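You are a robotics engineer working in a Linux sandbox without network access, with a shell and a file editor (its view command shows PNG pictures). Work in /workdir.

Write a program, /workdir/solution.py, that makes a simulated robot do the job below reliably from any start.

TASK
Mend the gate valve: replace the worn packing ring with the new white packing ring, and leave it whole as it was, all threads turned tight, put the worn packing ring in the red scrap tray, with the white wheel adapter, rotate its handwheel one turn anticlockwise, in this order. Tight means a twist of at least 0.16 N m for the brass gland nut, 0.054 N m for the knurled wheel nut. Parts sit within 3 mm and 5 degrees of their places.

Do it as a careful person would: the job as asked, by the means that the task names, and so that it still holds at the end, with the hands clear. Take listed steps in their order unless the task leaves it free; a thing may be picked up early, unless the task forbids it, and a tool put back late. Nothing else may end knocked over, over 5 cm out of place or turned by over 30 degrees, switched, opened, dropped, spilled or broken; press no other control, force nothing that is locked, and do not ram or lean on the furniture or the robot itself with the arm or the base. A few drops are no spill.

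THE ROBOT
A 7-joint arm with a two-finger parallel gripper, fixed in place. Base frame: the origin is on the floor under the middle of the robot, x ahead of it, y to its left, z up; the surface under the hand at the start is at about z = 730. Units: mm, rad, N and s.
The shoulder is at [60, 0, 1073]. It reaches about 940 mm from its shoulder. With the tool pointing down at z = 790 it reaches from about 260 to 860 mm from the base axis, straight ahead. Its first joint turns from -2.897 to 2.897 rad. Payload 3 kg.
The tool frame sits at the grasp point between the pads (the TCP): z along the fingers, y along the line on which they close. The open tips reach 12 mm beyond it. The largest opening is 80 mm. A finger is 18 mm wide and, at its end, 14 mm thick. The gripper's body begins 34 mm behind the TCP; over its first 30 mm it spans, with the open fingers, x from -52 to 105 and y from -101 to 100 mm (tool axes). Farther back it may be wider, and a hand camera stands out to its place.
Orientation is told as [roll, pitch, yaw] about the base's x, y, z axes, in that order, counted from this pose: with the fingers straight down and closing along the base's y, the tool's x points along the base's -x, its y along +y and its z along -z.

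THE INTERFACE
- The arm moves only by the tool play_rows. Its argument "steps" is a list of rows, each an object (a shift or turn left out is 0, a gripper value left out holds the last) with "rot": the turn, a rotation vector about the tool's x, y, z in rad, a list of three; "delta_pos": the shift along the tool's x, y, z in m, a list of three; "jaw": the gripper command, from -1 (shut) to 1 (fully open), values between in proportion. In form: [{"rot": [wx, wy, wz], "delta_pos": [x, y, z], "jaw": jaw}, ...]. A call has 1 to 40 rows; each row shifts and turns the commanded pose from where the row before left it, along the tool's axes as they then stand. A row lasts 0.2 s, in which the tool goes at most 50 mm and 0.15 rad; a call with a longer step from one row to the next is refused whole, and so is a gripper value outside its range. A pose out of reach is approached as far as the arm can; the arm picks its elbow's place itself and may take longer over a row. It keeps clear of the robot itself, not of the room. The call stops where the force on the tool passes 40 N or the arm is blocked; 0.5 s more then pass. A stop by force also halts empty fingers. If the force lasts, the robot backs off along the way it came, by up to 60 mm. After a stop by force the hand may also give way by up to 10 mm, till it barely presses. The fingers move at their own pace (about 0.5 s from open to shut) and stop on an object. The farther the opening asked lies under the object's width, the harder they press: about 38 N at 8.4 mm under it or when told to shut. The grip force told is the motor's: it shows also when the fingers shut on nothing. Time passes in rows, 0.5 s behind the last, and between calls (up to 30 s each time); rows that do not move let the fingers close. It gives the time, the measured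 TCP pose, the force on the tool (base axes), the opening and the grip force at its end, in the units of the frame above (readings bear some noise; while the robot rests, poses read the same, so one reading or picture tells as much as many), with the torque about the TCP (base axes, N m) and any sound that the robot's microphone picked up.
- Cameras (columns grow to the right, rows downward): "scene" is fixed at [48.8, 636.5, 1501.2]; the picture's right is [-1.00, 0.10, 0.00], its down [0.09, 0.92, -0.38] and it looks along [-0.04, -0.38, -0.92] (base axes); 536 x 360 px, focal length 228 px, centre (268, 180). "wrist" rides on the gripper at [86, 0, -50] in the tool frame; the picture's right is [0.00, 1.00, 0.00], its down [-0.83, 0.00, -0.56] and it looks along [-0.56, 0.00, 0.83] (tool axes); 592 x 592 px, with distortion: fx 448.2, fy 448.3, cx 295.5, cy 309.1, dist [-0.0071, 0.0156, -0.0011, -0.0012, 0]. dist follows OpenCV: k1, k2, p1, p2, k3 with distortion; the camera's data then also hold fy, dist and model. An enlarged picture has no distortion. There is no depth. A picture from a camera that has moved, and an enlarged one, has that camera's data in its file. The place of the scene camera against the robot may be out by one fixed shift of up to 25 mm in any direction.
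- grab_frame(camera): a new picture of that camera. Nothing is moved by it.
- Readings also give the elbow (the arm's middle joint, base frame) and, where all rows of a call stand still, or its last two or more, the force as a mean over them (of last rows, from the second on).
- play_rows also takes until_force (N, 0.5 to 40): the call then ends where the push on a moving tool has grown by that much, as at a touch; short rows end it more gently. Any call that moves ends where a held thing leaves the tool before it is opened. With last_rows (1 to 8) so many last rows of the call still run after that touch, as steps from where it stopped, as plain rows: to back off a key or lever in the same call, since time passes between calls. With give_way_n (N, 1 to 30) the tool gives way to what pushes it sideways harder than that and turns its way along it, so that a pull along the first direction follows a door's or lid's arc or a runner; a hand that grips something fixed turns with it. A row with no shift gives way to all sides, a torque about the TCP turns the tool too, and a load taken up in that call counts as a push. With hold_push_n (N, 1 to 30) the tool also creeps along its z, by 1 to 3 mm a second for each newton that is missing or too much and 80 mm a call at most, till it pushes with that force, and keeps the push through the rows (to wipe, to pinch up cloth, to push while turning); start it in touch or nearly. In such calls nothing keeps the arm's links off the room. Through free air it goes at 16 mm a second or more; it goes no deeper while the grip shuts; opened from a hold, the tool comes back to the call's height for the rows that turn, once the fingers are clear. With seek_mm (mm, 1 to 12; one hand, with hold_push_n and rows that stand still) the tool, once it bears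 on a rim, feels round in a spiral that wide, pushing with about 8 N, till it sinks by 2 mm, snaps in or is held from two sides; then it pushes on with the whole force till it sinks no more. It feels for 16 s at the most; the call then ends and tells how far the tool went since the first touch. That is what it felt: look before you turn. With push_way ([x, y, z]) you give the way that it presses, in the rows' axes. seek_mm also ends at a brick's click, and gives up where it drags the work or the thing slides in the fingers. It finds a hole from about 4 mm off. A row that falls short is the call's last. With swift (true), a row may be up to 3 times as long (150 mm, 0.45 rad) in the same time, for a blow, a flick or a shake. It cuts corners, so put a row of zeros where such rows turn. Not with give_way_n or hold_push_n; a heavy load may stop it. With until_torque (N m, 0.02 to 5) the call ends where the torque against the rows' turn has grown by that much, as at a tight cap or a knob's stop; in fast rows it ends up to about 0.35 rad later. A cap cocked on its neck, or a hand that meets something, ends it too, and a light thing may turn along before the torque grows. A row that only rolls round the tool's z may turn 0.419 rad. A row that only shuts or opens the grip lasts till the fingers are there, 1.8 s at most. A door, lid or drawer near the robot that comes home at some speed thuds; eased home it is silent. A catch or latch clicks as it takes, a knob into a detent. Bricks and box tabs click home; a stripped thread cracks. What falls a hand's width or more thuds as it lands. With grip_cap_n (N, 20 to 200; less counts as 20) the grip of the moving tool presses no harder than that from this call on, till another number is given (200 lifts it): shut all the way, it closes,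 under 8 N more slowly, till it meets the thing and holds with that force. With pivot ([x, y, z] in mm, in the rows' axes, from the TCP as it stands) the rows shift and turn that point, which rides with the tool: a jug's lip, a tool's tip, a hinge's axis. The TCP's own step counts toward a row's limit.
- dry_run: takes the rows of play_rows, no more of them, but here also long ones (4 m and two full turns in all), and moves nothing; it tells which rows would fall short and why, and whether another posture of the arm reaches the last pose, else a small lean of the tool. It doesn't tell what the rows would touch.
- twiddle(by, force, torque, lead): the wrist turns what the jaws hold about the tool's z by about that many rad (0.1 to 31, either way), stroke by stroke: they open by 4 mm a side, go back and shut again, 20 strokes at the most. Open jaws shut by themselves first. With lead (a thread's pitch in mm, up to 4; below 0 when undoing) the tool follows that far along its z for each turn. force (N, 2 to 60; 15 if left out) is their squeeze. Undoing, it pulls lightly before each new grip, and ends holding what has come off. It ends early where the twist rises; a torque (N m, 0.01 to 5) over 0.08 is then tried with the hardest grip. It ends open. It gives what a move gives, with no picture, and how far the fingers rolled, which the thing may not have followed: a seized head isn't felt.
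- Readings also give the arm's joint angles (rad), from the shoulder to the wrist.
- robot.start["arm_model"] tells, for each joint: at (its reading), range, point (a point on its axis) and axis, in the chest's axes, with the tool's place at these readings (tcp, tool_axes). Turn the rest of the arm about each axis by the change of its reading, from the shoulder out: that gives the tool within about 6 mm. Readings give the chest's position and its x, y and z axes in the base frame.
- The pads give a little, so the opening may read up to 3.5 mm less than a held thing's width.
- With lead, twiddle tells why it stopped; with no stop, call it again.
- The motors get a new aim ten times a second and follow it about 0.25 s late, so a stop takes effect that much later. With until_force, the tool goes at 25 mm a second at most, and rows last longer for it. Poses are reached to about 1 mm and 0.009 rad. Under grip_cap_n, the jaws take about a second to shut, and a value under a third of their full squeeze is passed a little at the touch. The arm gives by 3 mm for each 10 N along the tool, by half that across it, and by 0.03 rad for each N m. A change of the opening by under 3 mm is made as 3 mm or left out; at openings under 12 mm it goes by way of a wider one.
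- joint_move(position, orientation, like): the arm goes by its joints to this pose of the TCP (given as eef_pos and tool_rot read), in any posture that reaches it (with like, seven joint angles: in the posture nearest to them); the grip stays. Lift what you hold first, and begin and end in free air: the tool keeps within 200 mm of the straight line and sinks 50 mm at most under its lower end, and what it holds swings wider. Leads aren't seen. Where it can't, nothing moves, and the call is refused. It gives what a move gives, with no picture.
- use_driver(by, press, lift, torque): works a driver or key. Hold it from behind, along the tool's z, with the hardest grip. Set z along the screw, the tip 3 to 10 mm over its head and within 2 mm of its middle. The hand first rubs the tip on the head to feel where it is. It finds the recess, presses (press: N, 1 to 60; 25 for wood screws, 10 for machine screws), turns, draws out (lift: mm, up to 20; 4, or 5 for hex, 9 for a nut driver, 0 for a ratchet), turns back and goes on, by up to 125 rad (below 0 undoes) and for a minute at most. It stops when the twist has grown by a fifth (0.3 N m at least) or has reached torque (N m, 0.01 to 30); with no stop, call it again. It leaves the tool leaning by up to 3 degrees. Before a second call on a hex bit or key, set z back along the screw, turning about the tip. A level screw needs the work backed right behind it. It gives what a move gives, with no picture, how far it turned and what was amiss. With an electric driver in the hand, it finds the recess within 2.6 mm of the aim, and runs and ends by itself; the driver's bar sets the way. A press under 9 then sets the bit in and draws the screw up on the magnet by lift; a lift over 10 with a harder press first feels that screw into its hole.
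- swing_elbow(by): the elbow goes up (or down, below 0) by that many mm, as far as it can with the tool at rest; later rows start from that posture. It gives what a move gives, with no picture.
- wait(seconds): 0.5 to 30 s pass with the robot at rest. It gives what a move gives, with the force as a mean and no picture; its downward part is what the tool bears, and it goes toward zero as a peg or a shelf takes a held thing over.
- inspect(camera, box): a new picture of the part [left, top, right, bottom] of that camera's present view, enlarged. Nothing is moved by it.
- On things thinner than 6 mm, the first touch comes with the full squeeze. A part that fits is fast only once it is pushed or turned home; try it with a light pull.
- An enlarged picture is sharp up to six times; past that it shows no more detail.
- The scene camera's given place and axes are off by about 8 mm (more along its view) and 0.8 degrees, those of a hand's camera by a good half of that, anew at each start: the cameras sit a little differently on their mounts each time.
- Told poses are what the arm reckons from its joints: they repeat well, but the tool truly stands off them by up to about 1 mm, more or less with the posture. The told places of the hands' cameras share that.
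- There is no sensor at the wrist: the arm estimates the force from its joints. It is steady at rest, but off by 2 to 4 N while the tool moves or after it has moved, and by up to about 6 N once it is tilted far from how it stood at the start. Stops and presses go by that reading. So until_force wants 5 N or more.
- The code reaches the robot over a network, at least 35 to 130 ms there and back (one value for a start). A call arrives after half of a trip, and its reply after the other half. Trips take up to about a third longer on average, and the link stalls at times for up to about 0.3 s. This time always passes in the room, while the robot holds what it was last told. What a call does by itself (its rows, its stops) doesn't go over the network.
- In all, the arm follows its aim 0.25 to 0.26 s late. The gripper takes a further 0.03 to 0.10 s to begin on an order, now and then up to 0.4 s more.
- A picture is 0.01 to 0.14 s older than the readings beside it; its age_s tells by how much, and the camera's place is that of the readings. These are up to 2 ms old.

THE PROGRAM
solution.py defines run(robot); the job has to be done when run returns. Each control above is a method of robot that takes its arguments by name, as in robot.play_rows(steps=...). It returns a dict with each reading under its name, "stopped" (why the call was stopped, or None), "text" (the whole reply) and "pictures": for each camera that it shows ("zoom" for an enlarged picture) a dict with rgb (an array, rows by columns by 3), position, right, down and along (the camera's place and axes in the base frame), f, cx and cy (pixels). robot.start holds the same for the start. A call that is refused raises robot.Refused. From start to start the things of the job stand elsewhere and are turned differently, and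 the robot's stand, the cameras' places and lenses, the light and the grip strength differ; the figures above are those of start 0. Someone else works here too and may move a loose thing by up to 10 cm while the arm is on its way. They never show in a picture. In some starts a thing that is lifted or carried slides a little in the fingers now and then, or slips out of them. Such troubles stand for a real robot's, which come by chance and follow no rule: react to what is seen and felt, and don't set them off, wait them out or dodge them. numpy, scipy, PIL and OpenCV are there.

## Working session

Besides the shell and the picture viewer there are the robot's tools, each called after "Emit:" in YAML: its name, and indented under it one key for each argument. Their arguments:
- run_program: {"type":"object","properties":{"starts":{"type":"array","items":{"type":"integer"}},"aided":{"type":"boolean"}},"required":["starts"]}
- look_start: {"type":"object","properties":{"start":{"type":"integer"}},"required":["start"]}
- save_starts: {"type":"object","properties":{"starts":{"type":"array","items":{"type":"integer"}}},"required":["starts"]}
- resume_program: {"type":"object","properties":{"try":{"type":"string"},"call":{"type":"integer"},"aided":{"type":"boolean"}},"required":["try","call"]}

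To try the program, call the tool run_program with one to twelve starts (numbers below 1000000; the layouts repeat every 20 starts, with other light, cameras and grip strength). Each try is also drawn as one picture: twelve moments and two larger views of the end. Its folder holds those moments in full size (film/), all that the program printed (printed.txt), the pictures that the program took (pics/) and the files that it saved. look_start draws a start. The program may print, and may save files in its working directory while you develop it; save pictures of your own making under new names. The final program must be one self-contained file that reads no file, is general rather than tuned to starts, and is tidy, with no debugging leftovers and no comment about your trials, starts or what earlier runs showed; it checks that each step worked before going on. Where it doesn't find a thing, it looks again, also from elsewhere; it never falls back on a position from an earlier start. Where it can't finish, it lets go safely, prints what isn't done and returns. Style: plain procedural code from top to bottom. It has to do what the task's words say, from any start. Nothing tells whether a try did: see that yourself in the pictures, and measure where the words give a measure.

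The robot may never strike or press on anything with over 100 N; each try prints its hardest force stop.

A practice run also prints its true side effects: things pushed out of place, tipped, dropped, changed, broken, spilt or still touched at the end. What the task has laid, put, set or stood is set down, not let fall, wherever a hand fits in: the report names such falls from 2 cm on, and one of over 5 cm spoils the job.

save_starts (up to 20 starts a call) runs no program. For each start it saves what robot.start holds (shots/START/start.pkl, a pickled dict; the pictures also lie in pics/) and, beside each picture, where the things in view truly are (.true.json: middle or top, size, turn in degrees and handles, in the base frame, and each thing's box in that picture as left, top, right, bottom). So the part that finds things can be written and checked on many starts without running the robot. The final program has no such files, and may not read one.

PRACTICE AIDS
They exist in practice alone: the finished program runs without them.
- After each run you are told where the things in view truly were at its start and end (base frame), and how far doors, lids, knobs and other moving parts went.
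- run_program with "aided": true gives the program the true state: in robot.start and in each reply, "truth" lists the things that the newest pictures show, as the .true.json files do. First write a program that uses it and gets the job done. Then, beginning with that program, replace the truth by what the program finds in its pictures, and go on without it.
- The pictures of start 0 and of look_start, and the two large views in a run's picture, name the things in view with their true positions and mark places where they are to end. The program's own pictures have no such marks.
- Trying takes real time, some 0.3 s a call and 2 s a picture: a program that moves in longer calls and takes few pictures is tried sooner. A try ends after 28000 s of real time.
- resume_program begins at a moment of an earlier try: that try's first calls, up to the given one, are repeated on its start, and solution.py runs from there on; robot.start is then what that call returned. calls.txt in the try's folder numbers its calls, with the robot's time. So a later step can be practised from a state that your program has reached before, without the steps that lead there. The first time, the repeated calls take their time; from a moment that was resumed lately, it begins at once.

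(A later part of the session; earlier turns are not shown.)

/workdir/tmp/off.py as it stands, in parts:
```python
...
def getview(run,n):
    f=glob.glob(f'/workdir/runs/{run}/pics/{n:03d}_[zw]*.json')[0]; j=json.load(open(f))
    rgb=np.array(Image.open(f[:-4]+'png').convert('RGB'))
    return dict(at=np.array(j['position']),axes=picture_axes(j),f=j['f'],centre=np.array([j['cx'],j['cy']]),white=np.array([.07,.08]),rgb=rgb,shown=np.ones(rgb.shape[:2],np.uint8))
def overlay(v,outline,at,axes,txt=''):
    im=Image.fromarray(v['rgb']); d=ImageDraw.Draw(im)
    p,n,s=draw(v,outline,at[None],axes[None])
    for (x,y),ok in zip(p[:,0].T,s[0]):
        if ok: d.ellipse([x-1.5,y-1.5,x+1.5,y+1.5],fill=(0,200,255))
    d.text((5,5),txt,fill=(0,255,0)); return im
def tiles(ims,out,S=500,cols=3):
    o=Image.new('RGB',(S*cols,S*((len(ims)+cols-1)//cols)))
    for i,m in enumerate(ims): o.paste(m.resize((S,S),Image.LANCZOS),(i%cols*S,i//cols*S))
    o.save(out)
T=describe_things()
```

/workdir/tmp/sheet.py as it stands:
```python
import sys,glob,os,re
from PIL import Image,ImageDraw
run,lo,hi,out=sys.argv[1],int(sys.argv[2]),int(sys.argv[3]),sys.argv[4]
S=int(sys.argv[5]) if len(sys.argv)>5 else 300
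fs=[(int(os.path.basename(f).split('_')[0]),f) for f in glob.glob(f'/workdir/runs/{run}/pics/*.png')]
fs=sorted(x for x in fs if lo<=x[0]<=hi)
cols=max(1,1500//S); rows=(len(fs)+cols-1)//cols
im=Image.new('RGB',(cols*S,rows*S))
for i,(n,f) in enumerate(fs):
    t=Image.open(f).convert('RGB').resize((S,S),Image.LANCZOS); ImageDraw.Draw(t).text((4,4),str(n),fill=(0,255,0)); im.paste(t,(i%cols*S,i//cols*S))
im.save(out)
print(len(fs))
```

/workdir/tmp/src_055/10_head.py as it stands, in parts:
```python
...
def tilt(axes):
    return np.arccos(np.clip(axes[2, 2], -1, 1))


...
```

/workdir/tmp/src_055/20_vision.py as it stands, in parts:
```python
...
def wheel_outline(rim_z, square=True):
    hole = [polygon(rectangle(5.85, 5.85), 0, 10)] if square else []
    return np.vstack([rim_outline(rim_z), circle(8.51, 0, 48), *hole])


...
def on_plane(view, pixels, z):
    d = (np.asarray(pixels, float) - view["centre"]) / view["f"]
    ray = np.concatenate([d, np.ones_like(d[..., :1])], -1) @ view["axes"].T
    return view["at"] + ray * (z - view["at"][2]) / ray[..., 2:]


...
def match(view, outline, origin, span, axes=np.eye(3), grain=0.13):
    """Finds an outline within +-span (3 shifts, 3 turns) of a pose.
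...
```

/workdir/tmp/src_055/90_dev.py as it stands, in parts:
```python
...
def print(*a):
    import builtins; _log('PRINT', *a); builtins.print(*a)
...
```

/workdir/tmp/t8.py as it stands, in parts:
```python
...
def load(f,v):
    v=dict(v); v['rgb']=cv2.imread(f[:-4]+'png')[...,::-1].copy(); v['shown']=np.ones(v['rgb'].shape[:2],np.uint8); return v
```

View /workdir/runs/056_start124/film.png

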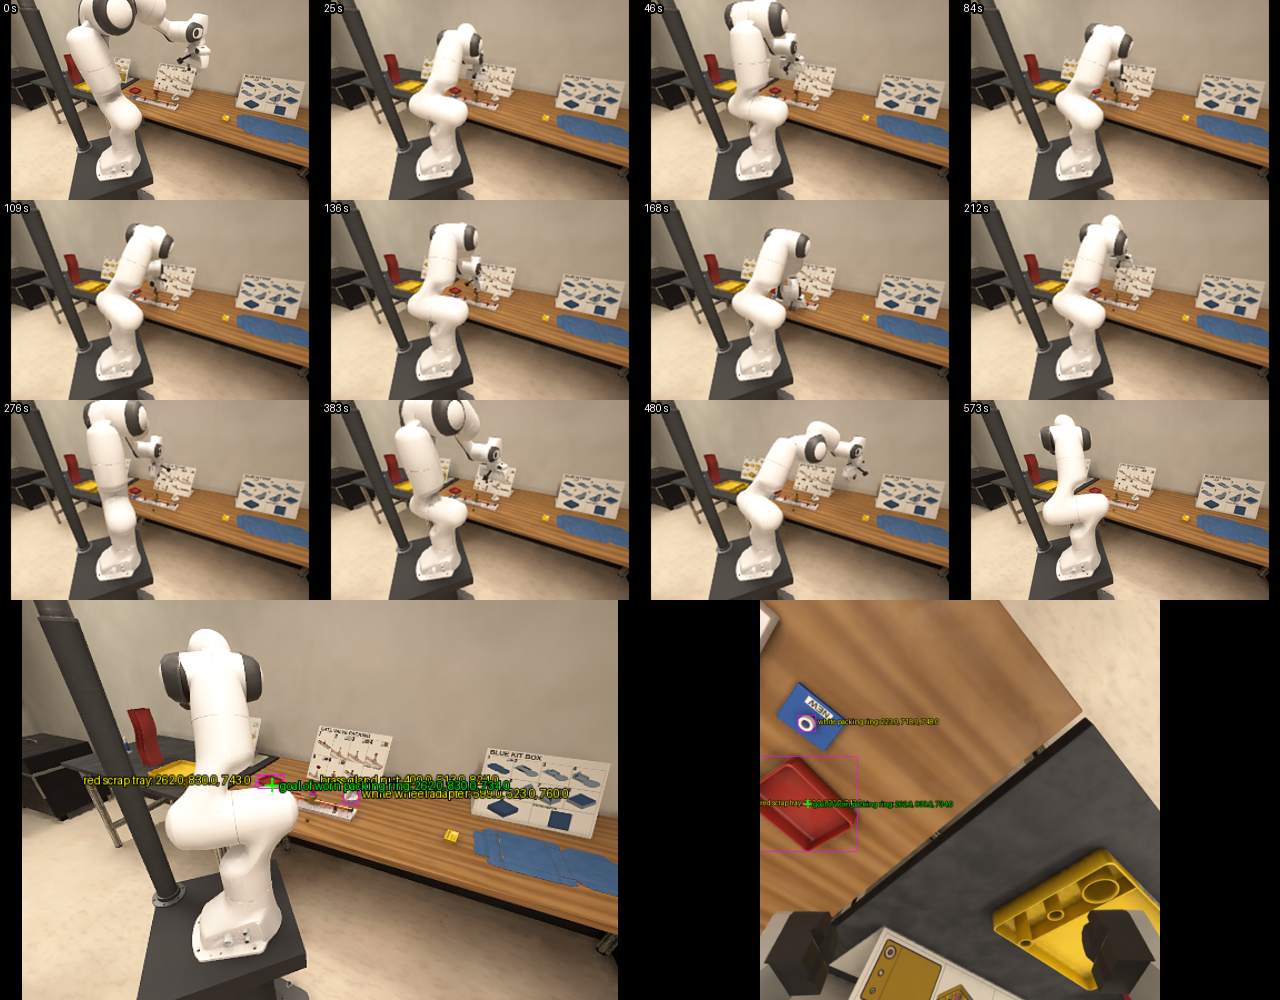

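```bash
cd /workdir && python3 tmp/sheet.py 056_start124 169 226 tmp/s.png 300
```

```text
24
```

View /workdir/tmp/s.png

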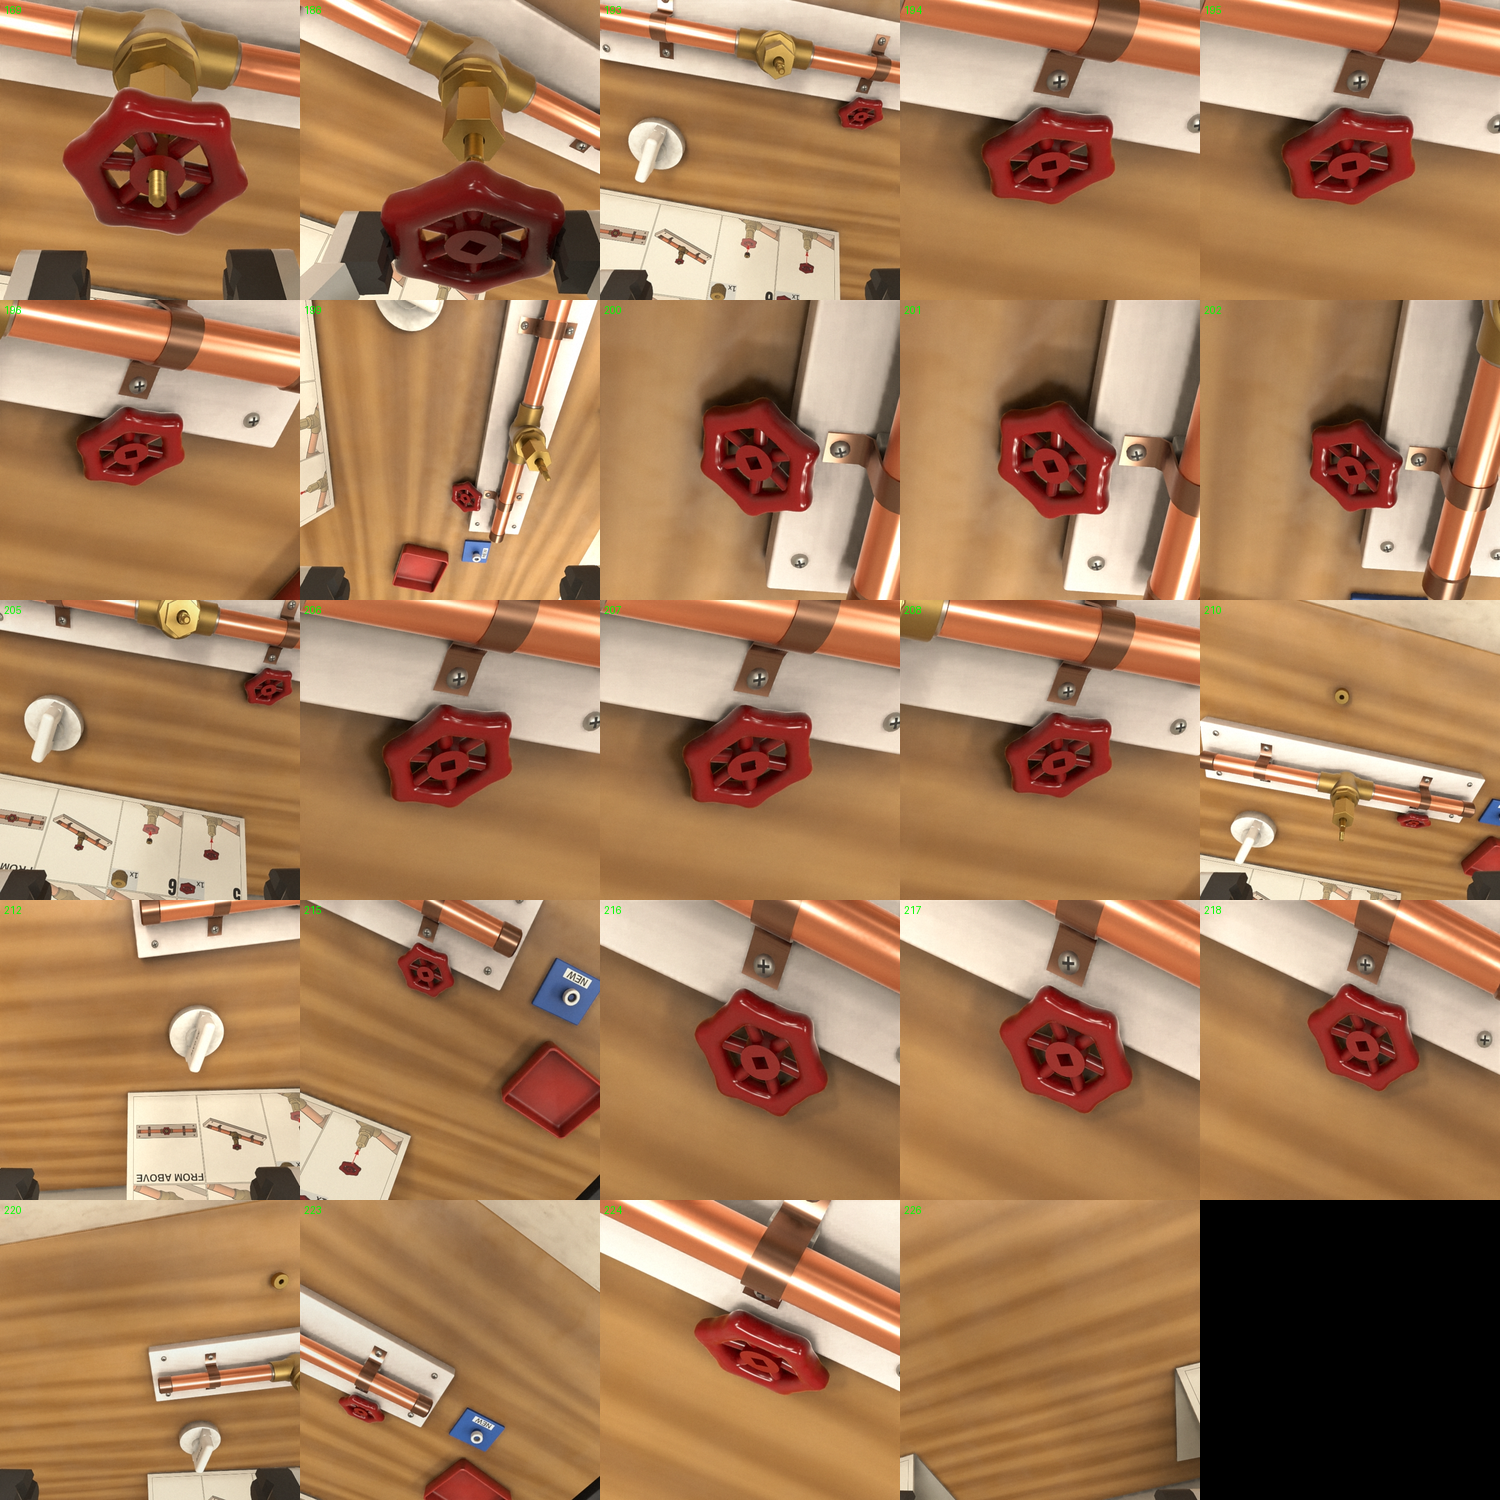

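```bash
cd /workdir && cat src/20_vision.py; cat tmp/off.py
```

```text
# ---------------------------------------------------------------- outlines
# An outline is an array of edge points in the thing's own frame (origin at the
# middle of its top, z up). Columns: place (3), tangent (3), the way it must face
# to be seen (3, or none), and a bulge that moves it sideways in the picture (1),
# which gives the silhouette of a rod or tube round it.

def circle(radius, z, count, side=0):
    """side 0: seen from above; 1: seen from outside; -1: seen from inside."""
    a = (np.arange(count) + 0.5) / count * TAU
    c, s, o = np.cos(a), np.sin(a), np.zeros(count)
    facing = np.c_[side * c, side * s, o + (side == 0)]
    return np.c_[radius * c, radius * s, o + z, -s, c, o, facing, o]


def line(a, b, count, facing=(0, 0, 1), bulge=0.0):
    a, b = np.array(a, float), np.array(b, float)
    k = (np.arange(count)[:, None] + 0.5) / count
    rest = np.r_[(b - a) / np.linalg.norm(b - a), facing, bulge]
    return np.c_[a + k * (b - a), np.tile(rest, (count, 1))]


def polygon(corners, z, count, outside=False):
    """Corners run anticlockwise; outside: each side is seen from outside only."""
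    sides = []
    for a, b in zip(corners, np.roll(corners, -1, 0)):
        facing = (b[1] - a[1], a[0] - b[0], 0) if outside else (0, 0, 1)
        sides.append(line([*a, z], [*b, z], count, facing))
    return np.vstack(sides)


def regular(sides, across_flats):
    a = np.arange(sides) * TAU / sides
    return across_flats / 2 / np.cos(np.pi / sides) * np.c_[np.cos(a), np.sin(a)]


def rectangle(length, width):
    return np.array([[1, 1], [-1, 1], [-1, -1], [1, -1]]) * [length / 2, width / 2]


def ring_outline(outer, bore, height, bevel, bore_bevel):
    return np.vstack([circle(outer - bevel, 0, 40), circle(outer, -bevel, 40, 1),
                      circle(bore + bore_bevel, 0, 32), circle(bore, -bore_bevel, 32, -1),
                      circle(outer, bevel - height, 40, 1)])


def gland_outline(*holes):
    corners = regular(6, 23.78)
    edges = [line([*c, -0.1], [*c, -26], 8, (*c, 0)) for c in corners * 0.997]
    edges += [polygon(regular(6, 23.58), 0, 10), polygon(corners, -0.1, 8, True), polygon(corners, -26, 8, True)]
    for hole in holes:
        edges += [circle(hole + 0.1, 0, 32), circle(hole, -0.1, 32, -1)]
    return np.vstack(edges)


def rim_outline(z):
    """The handwheel's rim: a tube with six lobes."""
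    a = np.linspace(0, TAU, 720, endpoint=False)
    radius = np.cos(6 * np.outer(a, range(4))) @ (21.39, 1.72, 0.66, 0.23)
    centre = np.c_[radius * np.cos(a), radius * np.sin(a), np.full(720, z)]
    tangent = np.roll(centre, -1, 0) - np.roll(centre, 1, 0)
    tangent /= np.linalg.norm(tangent, axis=1, keepdims=True)
    rim = np.c_[centre, tangent, np.tile([0, 0, 1, 5.05], (720, 1))]
    return rim[np.isin(np.arange(720) % 120, (0, 2, 4, 7, 12, 24, 36, 48, 60, 72, 84, 96, 108, 113, 116, 118))]


def wheel_outline(rim_z, square=True):
    hole = [polygon(rectangle(5.85, 5.85), 0, 10)] if square else []
    return np.vstack([rim_outline(rim_z), circle(8.51, 0, 48), *hole])


def nut_outline(top):
    return np.vstack([circle(8.32, top, 48), circle(3.27, top, 32), circle(2.74, top - 0.54, 32, -1)])


def flanks(radius, upper, lower, count):
    """The silhouette of an upright rod."""
    return np.vstack([line([0, 0, upper], [0, 0, lower], count, (0, 0, 0), s * radius) for s in (1, -1)])


def moved(outline, turn, shift):
    vectors = (outline[:, :9].reshape(-1, 3) @ turn.T).reshape(-1, 9)
    return np.c_[vectors[:, :3] + shift, vectors[:, 3:], outline[:, 9]]


def both_ends(top, foot, length):
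    """A part's outline for any side, from those of its two ends; what lies inside it is left out."""
    whole = np.vstack([top, moved(foot, FINGERS_DOWN, -UP * length)])
    return whole[(whole[:, :2] * whole[:, 6:8]).sum(1) >= 0]


def adapter_outline():
    """A disc with a boss and a rounded fin along x, which hides what lies close behind it."""
    rims = np.vstack([circle(36, -43.2, 60), circle(15, -29.1, 24)])
    rims = rims[abs(rims[:, 1]) > 7.5]
    rims[:, 7:9] = np.c_[-np.sign(rims[:, 1]) * rims[:, 2], abs(rims[:, 1]) - 7]
    edges = [rims, circle(36, -60, 40, 1)]
    for s in (1, -1):
        edges += [line([-28, 2.1 * s, -4.9], [28, 2.1 * s, -4.9], 20, (0, -s, 0.2), -4.9 * s),
                  line([29.3 * s, -3, -4.9], [29.3 * s, 3, -4.9], 4, (-s, 0, 0.2), 4.9 * s),
                  line([33.84 * s, -6, -43], [33.84 * s, 6, -43], 6, (s, 0, 0)),
                  line([-12, 6.94 * s, -29.1], [12, 6.94 * s, -29.1], 8, (0, s, 0))]
        for y in (6.94, -6.94):
            for facing in ((s, 0, -0.3), (0, y, -2)):
                edges.append(line([33.39 * s, y, -43], [33.39 * s, y, -31], 6, facing))
            edges.append(line([16 * s, y, -39.25], [33 * s, y, -41.35], 8, (0, y, 0)))
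    return np.vstack(edges)


def describe(name, outline, radius, height, **more):
    """The sizes of a thing. A gripper at the thing's yaw, plus twist, takes it the right way.

    symmetry: the turn after which it looks the same (0: it is round); swivel: the doubt in a guess at its yaw;
    slant: how far it may be tilted by lying against something.
    colour, finish: what marks it out in a wide view and in a close one.
    hold: height of the TCP over its top in a grip; width: the opening then, or less by slack.
    shy: how much higher it is taken from the stem, to keep the pads off the part below.
    leans: those of the hand that can take it from the bench; lean: the one for the stem.
    seat: height of its top over the bench when it is on the valve;
    rest: how much higher it stands before it is screwed down.
    fallen: the other ways in which it can lie, described as things of their own that are down;
    tip: for these, the hand's lean at which it is let go to turn it over.
    """
    usual = dict(symmetry=0, swivel=0.3, slant=0, grain=0.13, colour=None, finish=None, squeeze=200, slack=3.5,
                 twist=0, leans=(0, 0.3, -0.3, -0.55, 0.6), lean=0, shy=0, rest=0, lead=0, fallen=(), down=False,
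                 tip=0, at=None, axes=np.eye(3), mounted=False, home=None, shunned=())
    return SimpleNamespace(name=name, outline=outline, radius=radius, height=height, **{**usual, **more})


def fallen_form(part, outline, radius, height, lean=-0.3, tip=0.9, **more):
    kept = dict(width=part.width, squeeze=part.squeeze, symmetry=part.symmetry, grain=part.grain,
                colour=part.colour, finish=part.finish, swivel=0.6)
    return describe(part.name, outline, radius, height, down=True, leans=(lean,), tip=tip, **{**kept, **more})


def upside_down(part, outline, **more):
    return fallen_form(part, outline, part.radius, part.height, **{"hold": -part.height / 3, **more})


def toppled(part, outline, angle, height, middle=None, **more):
    """A part that lies with its top tilted towards -x; it is taken so far from its top as middle says."""
    turn = Rotation.from_euler("zy", [TAU / 4, -angle]).as_matrix()
    outline = moved(outline, turn, turn[:, 2] * (middle or part.height / 2) - UP * height / 2)
    usual = dict(radius=part.radius + 2, hold=-height / 2, width=part.width + 1, symmetry=TAU,
                 grain=max(0.25, part.grain))
    return fallen_form(part, outline, height=height, **{**usual, **more})


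def as_lump(form):
    """A fallen part that is to be taken any way round, just to move it."""
    width = min(2 * form.radius, 70)
    return describe(form.name, form.outline, form.radius, form.height, hold=form.hold, width=width, slack=width - 5,
                    squeeze=form.squeeze, grain=form.grain, slant=form.slant, down=True, at=form.at, axes=form.axes)


def add_fallen_forms(adapter, nut, wheel, gland, *rings):
    boss = np.vstack([circle(6.31, 0, 48), circle(2.76, 0, 32), circle(6.31, -3, 32, 1), circle(8.24, -3, 48)])
    knurl = [line([*c, -1.5], [*c, -10], 4, (*c, 0)) for c in regular(24, 17.4)]
    whole = both_ends(np.vstack([nut.outline, circle(8.6, -0.6, 24, 1), flanks(8.8, -0.6, -10.8, 20), *knurl]),
                      np.vstack([boss[::2], circle(6.31, 0, 32, 1), circle(8.6, -3.2, 24, 1)]), nut.height)
    nut.fallen = (toppled(nut, whole, TAU / 4, 17.4), toppled(nut, whole, 0.77, 18.8, lean=0, tip=0.8),
                  upside_down(nut, boss))
    mouth = gland_outline(9)
    gland.fallen = (toppled(gland, both_ends(gland.outline, mouth, gland.height), TAU / 4, 23.8),
                    upside_down(gland, mouth))
    whole = both_ends(wheel_outline(-3.59, square=False), wheel_outline(-5.41, square=False), wheel.height)
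    wheel.fallen = (upside_down(wheel, wheel_outline(-5.41), lean=-0.55, tip=1.35),
                    toppled(wheel, whole, TAU / 4, 52, width=57))
    mouth = np.vstack([circle(36, 0, 40), circle(32.2, 0, 40)])
    cup = np.vstack([mouth, circle(11, -13, 16), circle(36, -17.6, 32, 1)])
    drum = np.vstack([moved(mouth, FINGERS_DOWN, -60 * UP), circle(36, -42.4, 48, 1), circle(36, -60, 48, 1),
                      flanks(36, -42.4, -60, 8)])
    whole = np.vstack([drum, line([-28, 0, -3.6], [28, 0, -3.6], 24, (0, -1, 1), -4.9),
                       *(line([29.8 * s, 0, -28], [29.8 * s, 0, -6], 12, (0, -1, 1), 4.9 * s) for s in (1, -1))])
    by_the_drum = dict(middle=52, radius=50, hold=-29, width=72, tip=1.2)
    adapter.fallen = (upside_down(adapter, cup, hold=-8, width=72, symmetry=0),
                      toppled(adapter, whole, 2.15, 68.2, slant=0.3, **by_the_drum),
                      toppled(adapter, drum, TAU / 4, 71, **by_the_drum))
    for ring in rings:
        end = np.vstack([ring.outline[:-40], flanks(7.77, -0.5, -ring.height / 2, 7)])
        ring.fallen = (toppled(ring, both_ends(end, end, ring.height), TAU / 4, 15.5, symmetry=TAU / 2),)


def describe_things():
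    ring = ring_outline(7.74, 4.3, 7.96, 0.55, 0.76)
    nut = describe("wheel nut", nut_outline(0), 9, 14, hold=3, width=16.7, seat=143, rest=3,
                   finish="brass", lead=1.0, pinch=20, torque=0.09)
    wheel = describe("handwheel", wheel_outline(-3.59), 29, 9, hold=4.3, width=49, seat=129, rest=1,
                     symmetry=TAU / 6, grain=0.3, colour="red")
    gland = describe("gland nut", gland_outline(4.58), 14, 26, hold=2.5, width=23.4, seat=107, rest=4,
                     symmetry=TAU / 6, finish="brass", lead=1.5, pinch=30, torque=0.25)
    collar = describe("gland ring", ring_outline(7.81, 4.3, 7.03, 0.42, 0.76), 8, 7, hold=6.5, width=14.6,
                      seat=103, finish="brass", squeeze=20, shy=0.6)
    worn = describe("worn packing ring", ring, 8, 8, hold=5.8, width=14.3, seat=96, finish="grey", squeeze=20, lean=0.6)
    new = describe("new packing ring", ring, 8, 8, hold=6.0, width=14.3, seat=96, finish="white", squeeze=20)
    adapter = describe("wheel adapter", adapter_outline(), 36, 60, hold=-12, width=13.7, seat=178,
                       symmetry=TAU / 2, swivel=TAU / 4, grain=0.35, colour="pale")
    add_fallen_forms(adapter, nut, wheel, gland, collar, worn, new)
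    return dict(
        nut=nut, wheel=wheel, gland=gland, collar=collar, worn=worn, new=new, adapter=adapter,
        crown=describe("handwheel with its nut", np.vstack([rim_outline(-3.59), nut_outline(14)[::2]]), 29, 9,
                       seat=129, symmetry=TAU / 6, grain=0.3),
        tray=describe("scrap tray", polygon(rectangle(106, 85), 0, 24), 70, 26,
                      symmetry=TAU / 2, grain=0.8, colour="red"),
        plate=describe("base plate", polygon(rectangle(400, 90), 0, 40), 205, 18, symmetry=TAU / 2, grain=1.5))


# ---------------------------------------------------------------- matching

def project(view, points):
    q = (np.asarray(points, float) - view["at"]) @ view["axes"]
    return q[..., :2] / q[..., 2:] * view["f"] + view["centre"]


def on_plane(view, pixels, z):
    d = (np.asarray(pixels, float) - view["centre"]) / view["f"]
    ray = np.concatenate([d, np.ones_like(d[..., :1])], -1) @ view["axes"].T
    return view["at"] + ray * (z - view["at"][2]) / ray[..., 2:]


def hide(view, points):
    """Leaves out of the view whatever lies behind the hull of these points."""
    points = points[(points - view["at"]) @ view["axes"][:, 2] > 10]
    if len(points):
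        cv2.fillConvexPoly(view["shown"], cv2.convexHull(project(view, points).astype(np.int32)), 0)


def placed(origin, axes, steps):
    """Poses from steps (shift, then turn, both in the given axes)."""
    turns = Rotation.from_euler("zyx", steps[..., :2:-1]).as_matrix()
    return origin + steps[..., :3] @ axes.T, axes @ turns


def draw(view, outline, origins, axes):
    """Pixels, picture normals and visibility of an outline at many poses."""
    kind = np.float32 if len(origins) > 1 else np.float64
    turn = (view["axes"].T @ axes).astype(kind).transpose(1, 0, 2)
    shift = ((origins - view["at"]) @ view["axes"]).astype(kind).T
    o = outline.T.astype(kind)
    q, t, facing = turn @ o[:3] + shift[..., None], turn @ o[3:6], turn @ o[6:9]
    normal = np.array([q[1] * t[2] - t[1] * q[2], t[0] * q[2] - q[0] * t[2]])
    normal /= np.hypot(*normal) + 1e-9
    pixels = q[:2] / q[2]
    if o[9].any():
        slant = np.sqrt(1 + (pixels * normal).sum(0) ** 2)
        pixels += normal * slant * o[9] / q[2]
    pixels = pixels * kind(view["f"]) + view["centre"].astype(kind)[:, None, None]
    return pixels, normal, (facing * q).sum(0) <= 0


def edge_field(view, blur):
    """Per pixel: the edge's direction (as a doubled angle) whatever its contrast, and 1 if hidden."""
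    smooth = cv2.GaussianBlur(16 * np.sqrt(view["rgb"].astype(np.float32) + 10), (0, 0), blur)
    gx = cv2.Sobel(smooth, cv2.CV_32F, 1, 0) * blur / 8
    gy = cv2.Sobel(smooth, cv2.CV_32F, 0, 1) * blur / 8
    xx, yy, xy = (gx * gx).mean(2), (gy * gy).mean(2), (gx * gy).mean(2)
    shown = view["shown"] / (xx + yy + 1.5)
    return np.dstack([(xx - yy) * shown, 2 * xy * shown, 1 - view["shown"]]).astype(np.float32)


def agreement(view, field, outline, origins, axes, centred=False):
    """How well the edges run along the outline at each pose; if centred, mere stripes score nothing."""
    scores = []
    for i in range(0, len(origins), 4000):
        (u, v), (nx, ny), seen = draw(view, outline, origins[i:i + 4000], axes[i:i + 4000])
        e = cv2.remap(field, u.astype(np.float32), v.astype(np.float32), cv2.INTER_LINEAR, borderValue=(0, 0, 1))
        ways = np.array([nx * nx - ny * ny, 2 * nx * ny]) * seen
        if centred:
            ways -= seen * ways.sum(2, keepdims=True) / (seen.sum(1, keepdims=True) + 1)
        count = np.maximum((seen * (1 - e[..., 2])).sum(1), 0.75 * seen.sum(1))
        scores.append((e[..., 0] * ways[0] + e[..., 1] * ways[1]).sum(1) / (count + 1))
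    return np.concatenate(scores)


def edge_points(view, outline, origin, axes, reach):
    """The strongest edge within reach (pixels) of each visible outline point."""
    pixels, normal, seen = draw(view, outline, origin[None], axes[None])
    pixels, normal = pixels[:, 0].T, normal[:, 0].T
    smooth = cv2.GaussianBlur(view["rgb"].astype(np.float32), (0, 0), 0.9)
    offsets = np.arange(-reach - 0.5, reach + 0.51, 0.25)
    probe = pixels[:, None] + offsets[:, None] * normal[:, None]
    tangent = normal[:, None, ::-1] * [1, -1]
    profile = sum(cv2.remap(smooth, (probe + k * tangent).astype(np.float32), None, cv2.INTER_CUBIC)
                  for k in (-1.5, 0, 1.5)) / 3
    slope = np.linalg.norm(profile[:, 4:] - profile[:, :-4], axis=2)
    peak = slope.argmax(1)
    good = seen[0] & (peak > 0) & (peak < slope.shape[1] - 1) & (slope.max(1) > 1.5)
    good &= cv2.remap(view["shown"], probe.astype(np.float32), None, cv2.INTER_NEAREST).all(1)
    return (pixels + offsets[peak + 2, None] * normal)[good], good


def misses(view, outline, origin, axes, points):
    """How far (pixels) the drawn outline runs from the edge points found for it."""
    pixels, normal, _ = draw(view, outline, origin[None], axes[None])
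    return ((pixels[:, 0].T - points) * normal[:, 0].T).sum(1)


def match(view, outline, origin, span, axes=np.eye(3), grain=0.13):
    """Finds an outline within +-span (3 shifts, 3 turns) of a pose.

    grain is the size (mm) of the finest detail to be matched. Returns the
    origin, the axes and a score from about 0 (nothing) to 1 (every edge seen).
    """
    origin, span = np.array(origin, float), np.array(span, float)
    scale = view["f"] / abs((origin - view["at"]) @ view["axes"][:, 2])
    size = np.linalg.norm(outline[:, :2], axis=1).max()
    lever = np.array([1, 1, 1, size, size, size])
    grain = max(grain, 0.9 / scale)
    coarse = max(3 * grain, 0.45)
    cells = np.maximum(1, span * lever / coarse / [1, 1, 2, 3, 3, 1.5]).prod()
    random = np.random.default_rng(0)
    steps = random.uniform(-1, 1, (int(np.clip(8 * cells, 3000, 120000)), 6)) * span
    for blur in np.geomspace(coarse, grain, 5):
        field = edge_field(view, max(0.9, blur * scale))
        for _ in range(2):
            scores = agreement(view, field, outline, *placed(origin, axes, steps))
            best = steps[np.argsort(-scores)[:150]]
            jitter = random.normal(size=(3000, 6)) * blur / lever * random.choice([0.5, 1.5], (3000, 1))
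            slide = (origin - view["at"]) @ axes
            slide *= 8 * blur / np.linalg.norm(slide) * (span[2] > 0)
            jitter[:, :3] += random.normal(size=(3000, 1)) * slide
            steps = np.vstack([best, np.clip(np.repeat(best, 20, 0) + jitter, -span, span)])
    step, free = best[0], span > 0

    def pose(values):
        step[free] = values
        return placed(origin, axes, step)

    for reach in (2.2, 1.6):
        points, good = edge_points(view, outline, *pose(step[free]), max(1.5, reach * grain * scale))
        if good.sum() < 15:
            break
        before = step[free].copy()
        fit = least_squares(
            lambda x: np.r_[misses(view, outline[good], *pose(before + x / lever[free]), points), 0.2 * x],
            np.zeros(free.sum()), loss="cauchy", f_scale=0.6)
        pose(before + fit.x / lever[free])
    found, turned = pose(step[free])
    return found, turned, float(agreement(view, field, outline, found[None], turned[None])[0])


def tints(view):
    """Logarithms of red to green and of green to blue, per pixel."""
    logs = np.log(cv2.GaussianBlur(view["rgb"].astype(np.float32), (0, 0), 1.5) + 6)
    return logs[..., :2] - logs[..., 1:]


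def coloured(view, colour):
    red, yellow = np.moveaxis(tints(view) - view["white"], 2, 0)
    if colour == "red":
        return (red > 0.55) & (yellow < 0.35)
    if colour == "blue":
        return (red < -0.2) & (yellow < -0.2)
    if colour == "pale":
        return abs(red + yellow) < 0.25
    return (red > 0.08) & (red < 0.5) & (yellow < 0.65) & (red + yellow > 0.25)


def sample(view, image, points):
    """An image of the view at these points in space; 0 outside of it."""
    pixels = project(view, points)
    pixels[(points - view["at"]) @ view["axes"][:, 2] < 10] = -1
    column, row = np.round(pixels).astype(int).T
    inside = (column >= 0) & (row >= 0) & (column < image.shape[1]) & (row < image.shape[0])
    return np.where(inside, image[row * inside, column * inside], 0)


def finish_of(view, thing):
    """Tells parts of the same shape apart by their colour."""
    points = thing.at + thing.outline[:, :3] * (0.8, 0.8, 1) @ thing.axes.T
    warmth = np.median(sample(view, (tints(view) - view["white"]).sum(2), points))
    brightness = np.median(sample(view, view["rgb"].mean(2), points))
    if warmth > 0.45:
        return "brass"
    return "white" if brightness > 105 * np.exp(2 * warmth) else "grey"


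def lattice(centre, reach, pitch):
    line_up = np.arange(-reach, reach + 1e-6, pitch)
    x, y = np.meshgrid(line_up, line_up)
    return centre + np.c_[x.ravel(), y.ravel(), np.zeros(x.size)]


def proposals(view, thing, centre, reach, colour, avoid):
    """The likeliest poses of a thing, level with centre, away from the places to avoid."""
    scale = view["f"] / np.linalg.norm(centre - view["at"])
    blur = max((2.8 if thing.down else 3.8) * thing.grain, thing.radius / 20, 0.9 / scale)
    places = lattice(centre, reach, 1.4 * blur)
    share = np.ones(view["rgb"].shape[:2], np.float32)
    if colour:
        share = cv2.blur(coloured(view, colour).astype(np.float32), (int(40 * scale) + 1,) * 2)
    places = places[sample(view, share, places) > 0.25]
    for other in avoid:
        places = places[apart(places, other.at) > other.radius]
    if not len(places):
        return []
    field = edge_field(view, blur * scale)
    turns = spin(np.arange(0, thing.symmetry + 1e-6, 2.5 * blur / thing.radius)[:, None])
    sparse = thing.outline[::max(2, len(thing.outline) // 100)]
    scores = np.array([agreement(view, field, sparse, places, np.tile(turn, (len(places), 1, 1)), centred=True)
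                       for turn in turns])
    found = []
    while len(found) < 4 and scores.max() > 0.28:
        turn, place = np.unravel_index(scores.argmax(), scores.shape)
        found.append((places[place], turns[turn]))
        scores[:, apart(places, places[place]) < thing.radius] = 0
    return found

import json,glob,sys,numpy as np,cv2
from PIL import Image,ImageDraw
src=''.join(open(f).read() for f in sorted(glob.glob('/workdir/src/[1-8]*.py')))
exec(src)
np.set_printoptions(precision=2,suppress=True,linewidth=200)
def getview(run,n):
    f=glob.glob(f'/workdir/runs/{run}/pics/{n:03d}_[zw]*.json')[0]; j=json.load(open(f))
    rgb=np.array(Image.open(f[:-4]+'png').convert('RGB'))
    return dict(at=np.array(j['position']),axes=picture_axes(j),f=j['f'],centre=np.array([j['cx'],j['cy']]),white=np.array([.07,.08]),rgb=rgb,shown=np.ones(rgb.shape[:2],np.uint8))
def overlay(v,outline,at,axes,txt=''):
    im=Image.fromarray(v['rgb']); d=ImageDraw.Draw(im)
    p,n,s=draw(v,outline,at[None],axes[None])
    for (x,y),ok in zip(p[:,0].T,s[0]):
        if ok: d.ellipse([x-1.5,y-1.5,x+1.5,y+1.5],fill=(0,200,255))
    d.text((5,5),txt,fill=(0,255,0)); return im
def tiles(ims,out,S=500,cols=3):
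    o=Image.new('RGB',(S*cols,S*((len(ims)+cols-1)//cols)))
    for i,m in enumerate(ims): o.paste(m.resize((S,S),Image.LANCZOS),(i%cols*S,i//cols*S))
    o.save(out)
T=describe_things()
```

```bash
cd /workdir && cat > tmp/track.py <<'EOF'
import sys,glob,os,json
import numpy as np
d='/workdir/runs/'+sys.argv[1]; lo,hi=int(sys.argv[2]),int(sys.argv[3])
calls=[l.split() for l in open(d+'/calls.txt')]
shots=[c for c in calls if c[3] in('inspect','grab_frame')]
fs=[(n,f) for n,f in sorted((int(os.path.basename(f).split('_')[0]),f) for f in glob.glob(d+'/pics/*.png')) if n>0]
S=dict(zip([int(c[0]) for c in shots],fs))
out=[]
for c in calls[lo-1:hi]:
    k=int(c[0])
    if k in S:
        j=json.load(open(S[k][1][:-4]+'.json')); r=np.array(j['right']); a=np.array(j['along'])
        out.append(f"\n{k} t{c[1]} pic{S[k][0]} cam {np.round(j['position'])} yaw {np.arctan2(-r[0],r[1]):.2f} down {np.degrees(np.arccos(-a[2])):.0f}  ")
    else: out.append(c[3][0] if c[3] in('play_rows','wait') else f'[{k} {c[3]}]')
print(''.join(out))
EOF
grep -n "twiddle\|swing\|joint" runs/056_start123/calls.txt | tr '\n' ';'; python3 tmp/track.py 056_start123 480 620; python3 tmp/track.py 056_start112 497 590;  python3 tmp/track.py 056_start124 335 357
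```

```text
33:33 43.6 s swing_elbow;36:36 46.3 s swing_elbow;449:449 600.1 s twiddle;466:466 632.7 s twiddle;493:493 665.4 s swing_elbow;498:498 670.4 s swing_elbow;500:500 671.5 s swing_elbow;503:503 675.8 s swing_elbow;508:508 681.7 s swing_elbow;517:517 692.1 s swing_elbow;526:526 702.3 s swing_elbow;535:535 712.5 s swing_elbow;544:544 722.8 s swing_elbow;553:553 733.1 s swing_elbow;571:571 755.3 s swing_elbow;573:573 758.5 s swing_elbow;575:575 765.5 s joint_move;645:645 912.5 s twiddle;ppppppppppwpp[493 swing_elbow]p
495 t666.6 pic545 cam [281.  23. 953.] yaw -0.52 down 34  pp[498 swing_elbow]
499 t670.5 pic549 cam [ 304.  -17. 1076.] yaw -0.07 down 34  [500 swing_elbow]
501 t671.7 pic551 cam [ 304.  -18. 1076.] yaw -0.07 down 34  p[503 swing_elbow]
504 t675.9 pic554 cam [272.  43. 953.] yaw -0.38 down 34  
505 t676.8 pic555 cam [272.  43. 953.] yaw -0.38 down 34  
506 t677.7 pic556 cam [272.  43. 953.] yaw -0.38 down 34  p[508 swing_elbow]p
510 t682.7 pic560 cam [273.  43. 953.] yaw -0.38 down 34  pwpppp[517 swing_elbow]p
519 t693.1 pic569 cam [272.  43. 952.] yaw -0.38 down 35  pwpppp[526 swing_elbow]p
528 t703.4 pic579 cam [272.  44. 952.] yaw -0.38 down 34  pwpppp[535 swing_elbow]p
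537 t713.5 pic588 cam [272.  44. 952.] yaw -0.38 down 35  pwpppp[544 swing_elbow]p
546 t723.8 pic597 cam [272.  43. 953.] yaw -0.38 down 34  pwpppp[553 swing_elbow]p
555 t734.2 pic606 cam [273.  44. 953.] yaw -0.37 down 34  p
557 t737.1 pic608 cam [274.  44. 822.] yaw -0.38 down 34  ppppppppppppp[571 swing_elbow]p[573 swing_elbow]p[575 joint_move]ppppppp
583 t772.6 pic635 cam [371.  24. 939.] yaw -0.52 down 34  pppwpppppp
594 t787.4 pic647 cam [360. -15. 951.] yaw -0.05 down 34  pp
597 t791.0 pic650 cam [ 241. -225.  952.] yaw -0.23 down 34  p
599 t793.2 pic652 cam [ 240. -225.  822.] yaw -0.23 down 34  ppppppppppppp
613 t808.6 pic666 cam [360. -16. 942.] yaw -0.06 down 34  ppppp
619 t813.0 pic672 cam [358. -15. 942.] yaw -0.06 down 34  p
p
336 t528.1 pic381 cam [ 524.  374. 1074.] yaw 0.67 down 34  p
338 t530.7 pic383 cam [ 292.  604. 1075.] yaw 1.20 down 34  
339 t531.0 pic384 cam [ 293.  604. 1074.] yaw 1.20 down 34  
340 t532.6 pic385 cam [ 293.  603. 1074.] yaw 1.20 down 34  
341 t535.2 pic386 cam [ 293.  603. 1074.] yaw 1.20 down 34  p
343 t540.3 pic389 cam [ 371.  231. 1074.] yaw 0.62 down 34  p
345 t543.0 pic391 cam [ 167.  467. 1074.] yaw 1.34 down 34  
346 t543.1 pic392 cam [ 167.  467. 1074.] yaw 1.34 down 34  
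347 t544.6 pic393 cam [ 167.  467. 1074.] yaw 1.34 down 34  p
349 t551.5 pic395 cam [ 647.  260. 1074.] yaw 0.41 down 34  pw
352 t557.2 pic398 cam [ 166.  640. 1074.] yaw 1.40 down 34  
353 t558.5 pic399 cam [ 166.  640. 1074.] yaw 1.40 down 34  p
355 t566.3 pic402 cam [ 491.  129. 1074.] yaw 0.28 down 34  pwTraceback (most recent call last):
  File "/workdir/tmp/track.py", line 4, in <module>
    calls=[l.split() for l in open(d+'/calls.txt')]
                              ~~~~^^^^^^^^^^^^^^^^
FileNotFoundError: [Errno 2] No such file or directory: '/workdir/runs/056_start112/calls.txt'
```

```bash
cd /workdir && cat > tmp/t_prop.py <<'EOF'
exec(open('/workdir/tmp/off.py').read())
import time
ims=[]
run='056_start124'
for n in (194,200,206,216,224):
    v=getview(run,n)
    c=on_plane(v,np.array(v['rgb'].shape[1::-1])/2,730+18)
    for name,o,sl in (('wheel',T['wheel'].outline,0),('slant',wheel_outline(-3.59,False),0.55)):
        t=time.time()
        at,ax,s=match(v,o,c,[14+20*sl,14+20*sl,12+20*sl,sl,sl,0.6],np.eye(3),0.3)
        print(n,name,at,'tilt %.2f score %.2f %.1fs'%(tilt(ax),s,time.time()-t),ax[:,2])
    ims.append(overlay(v,o,at,ax,f'{n} {s:.2f}'))
tiles(ims,'/workdir/tmp/s.png',400,3)
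EOF
python3 tmp/t_prop.py
```

```text
194 wheel [348.22 647.98 736.37] tilt 0.00 score 0.27 1.4s [0. 0. 1.]
194 slant [351.04 638.72 753.64] tilt 0.52 score 0.81 1.2s [0.35 0.35 0.87]
200 wheel [346.7  646.14 739.92] tilt 0.00 score 0.36 1.4s [0. 0. 1.]
200 slant [356.13 640.73 752.15] tilt 0.51 score 0.80 1.3s [0.35 0.34 0.87]
206 wheel [348.43 644.83 741.37] tilt 0.00 score 0.32 1.5s [0. 0. 1.]
206 slant [350.92 639.82 752.04] tilt 0.52 score 0.83 1.2s [0.35 0.35 0.87]
216 wheel [354.79 640.42 738.03] tilt 0.00 score 0.38 1.6s [0. 0. 1.]
216 slant [352.77 639.41 752.48] tilt 0.51 score 0.88 1.6s [0.34 0.35 0.87]
224 wheel [359.04 645.42 742.9 ] tilt 0.00 score 0.33 1.7s [0. 0. 1.]
224 slant [351.81 638.68 754.8 ] tilt 0.52 score 0.85 1.5s [0.35 0.36 0.87]
```

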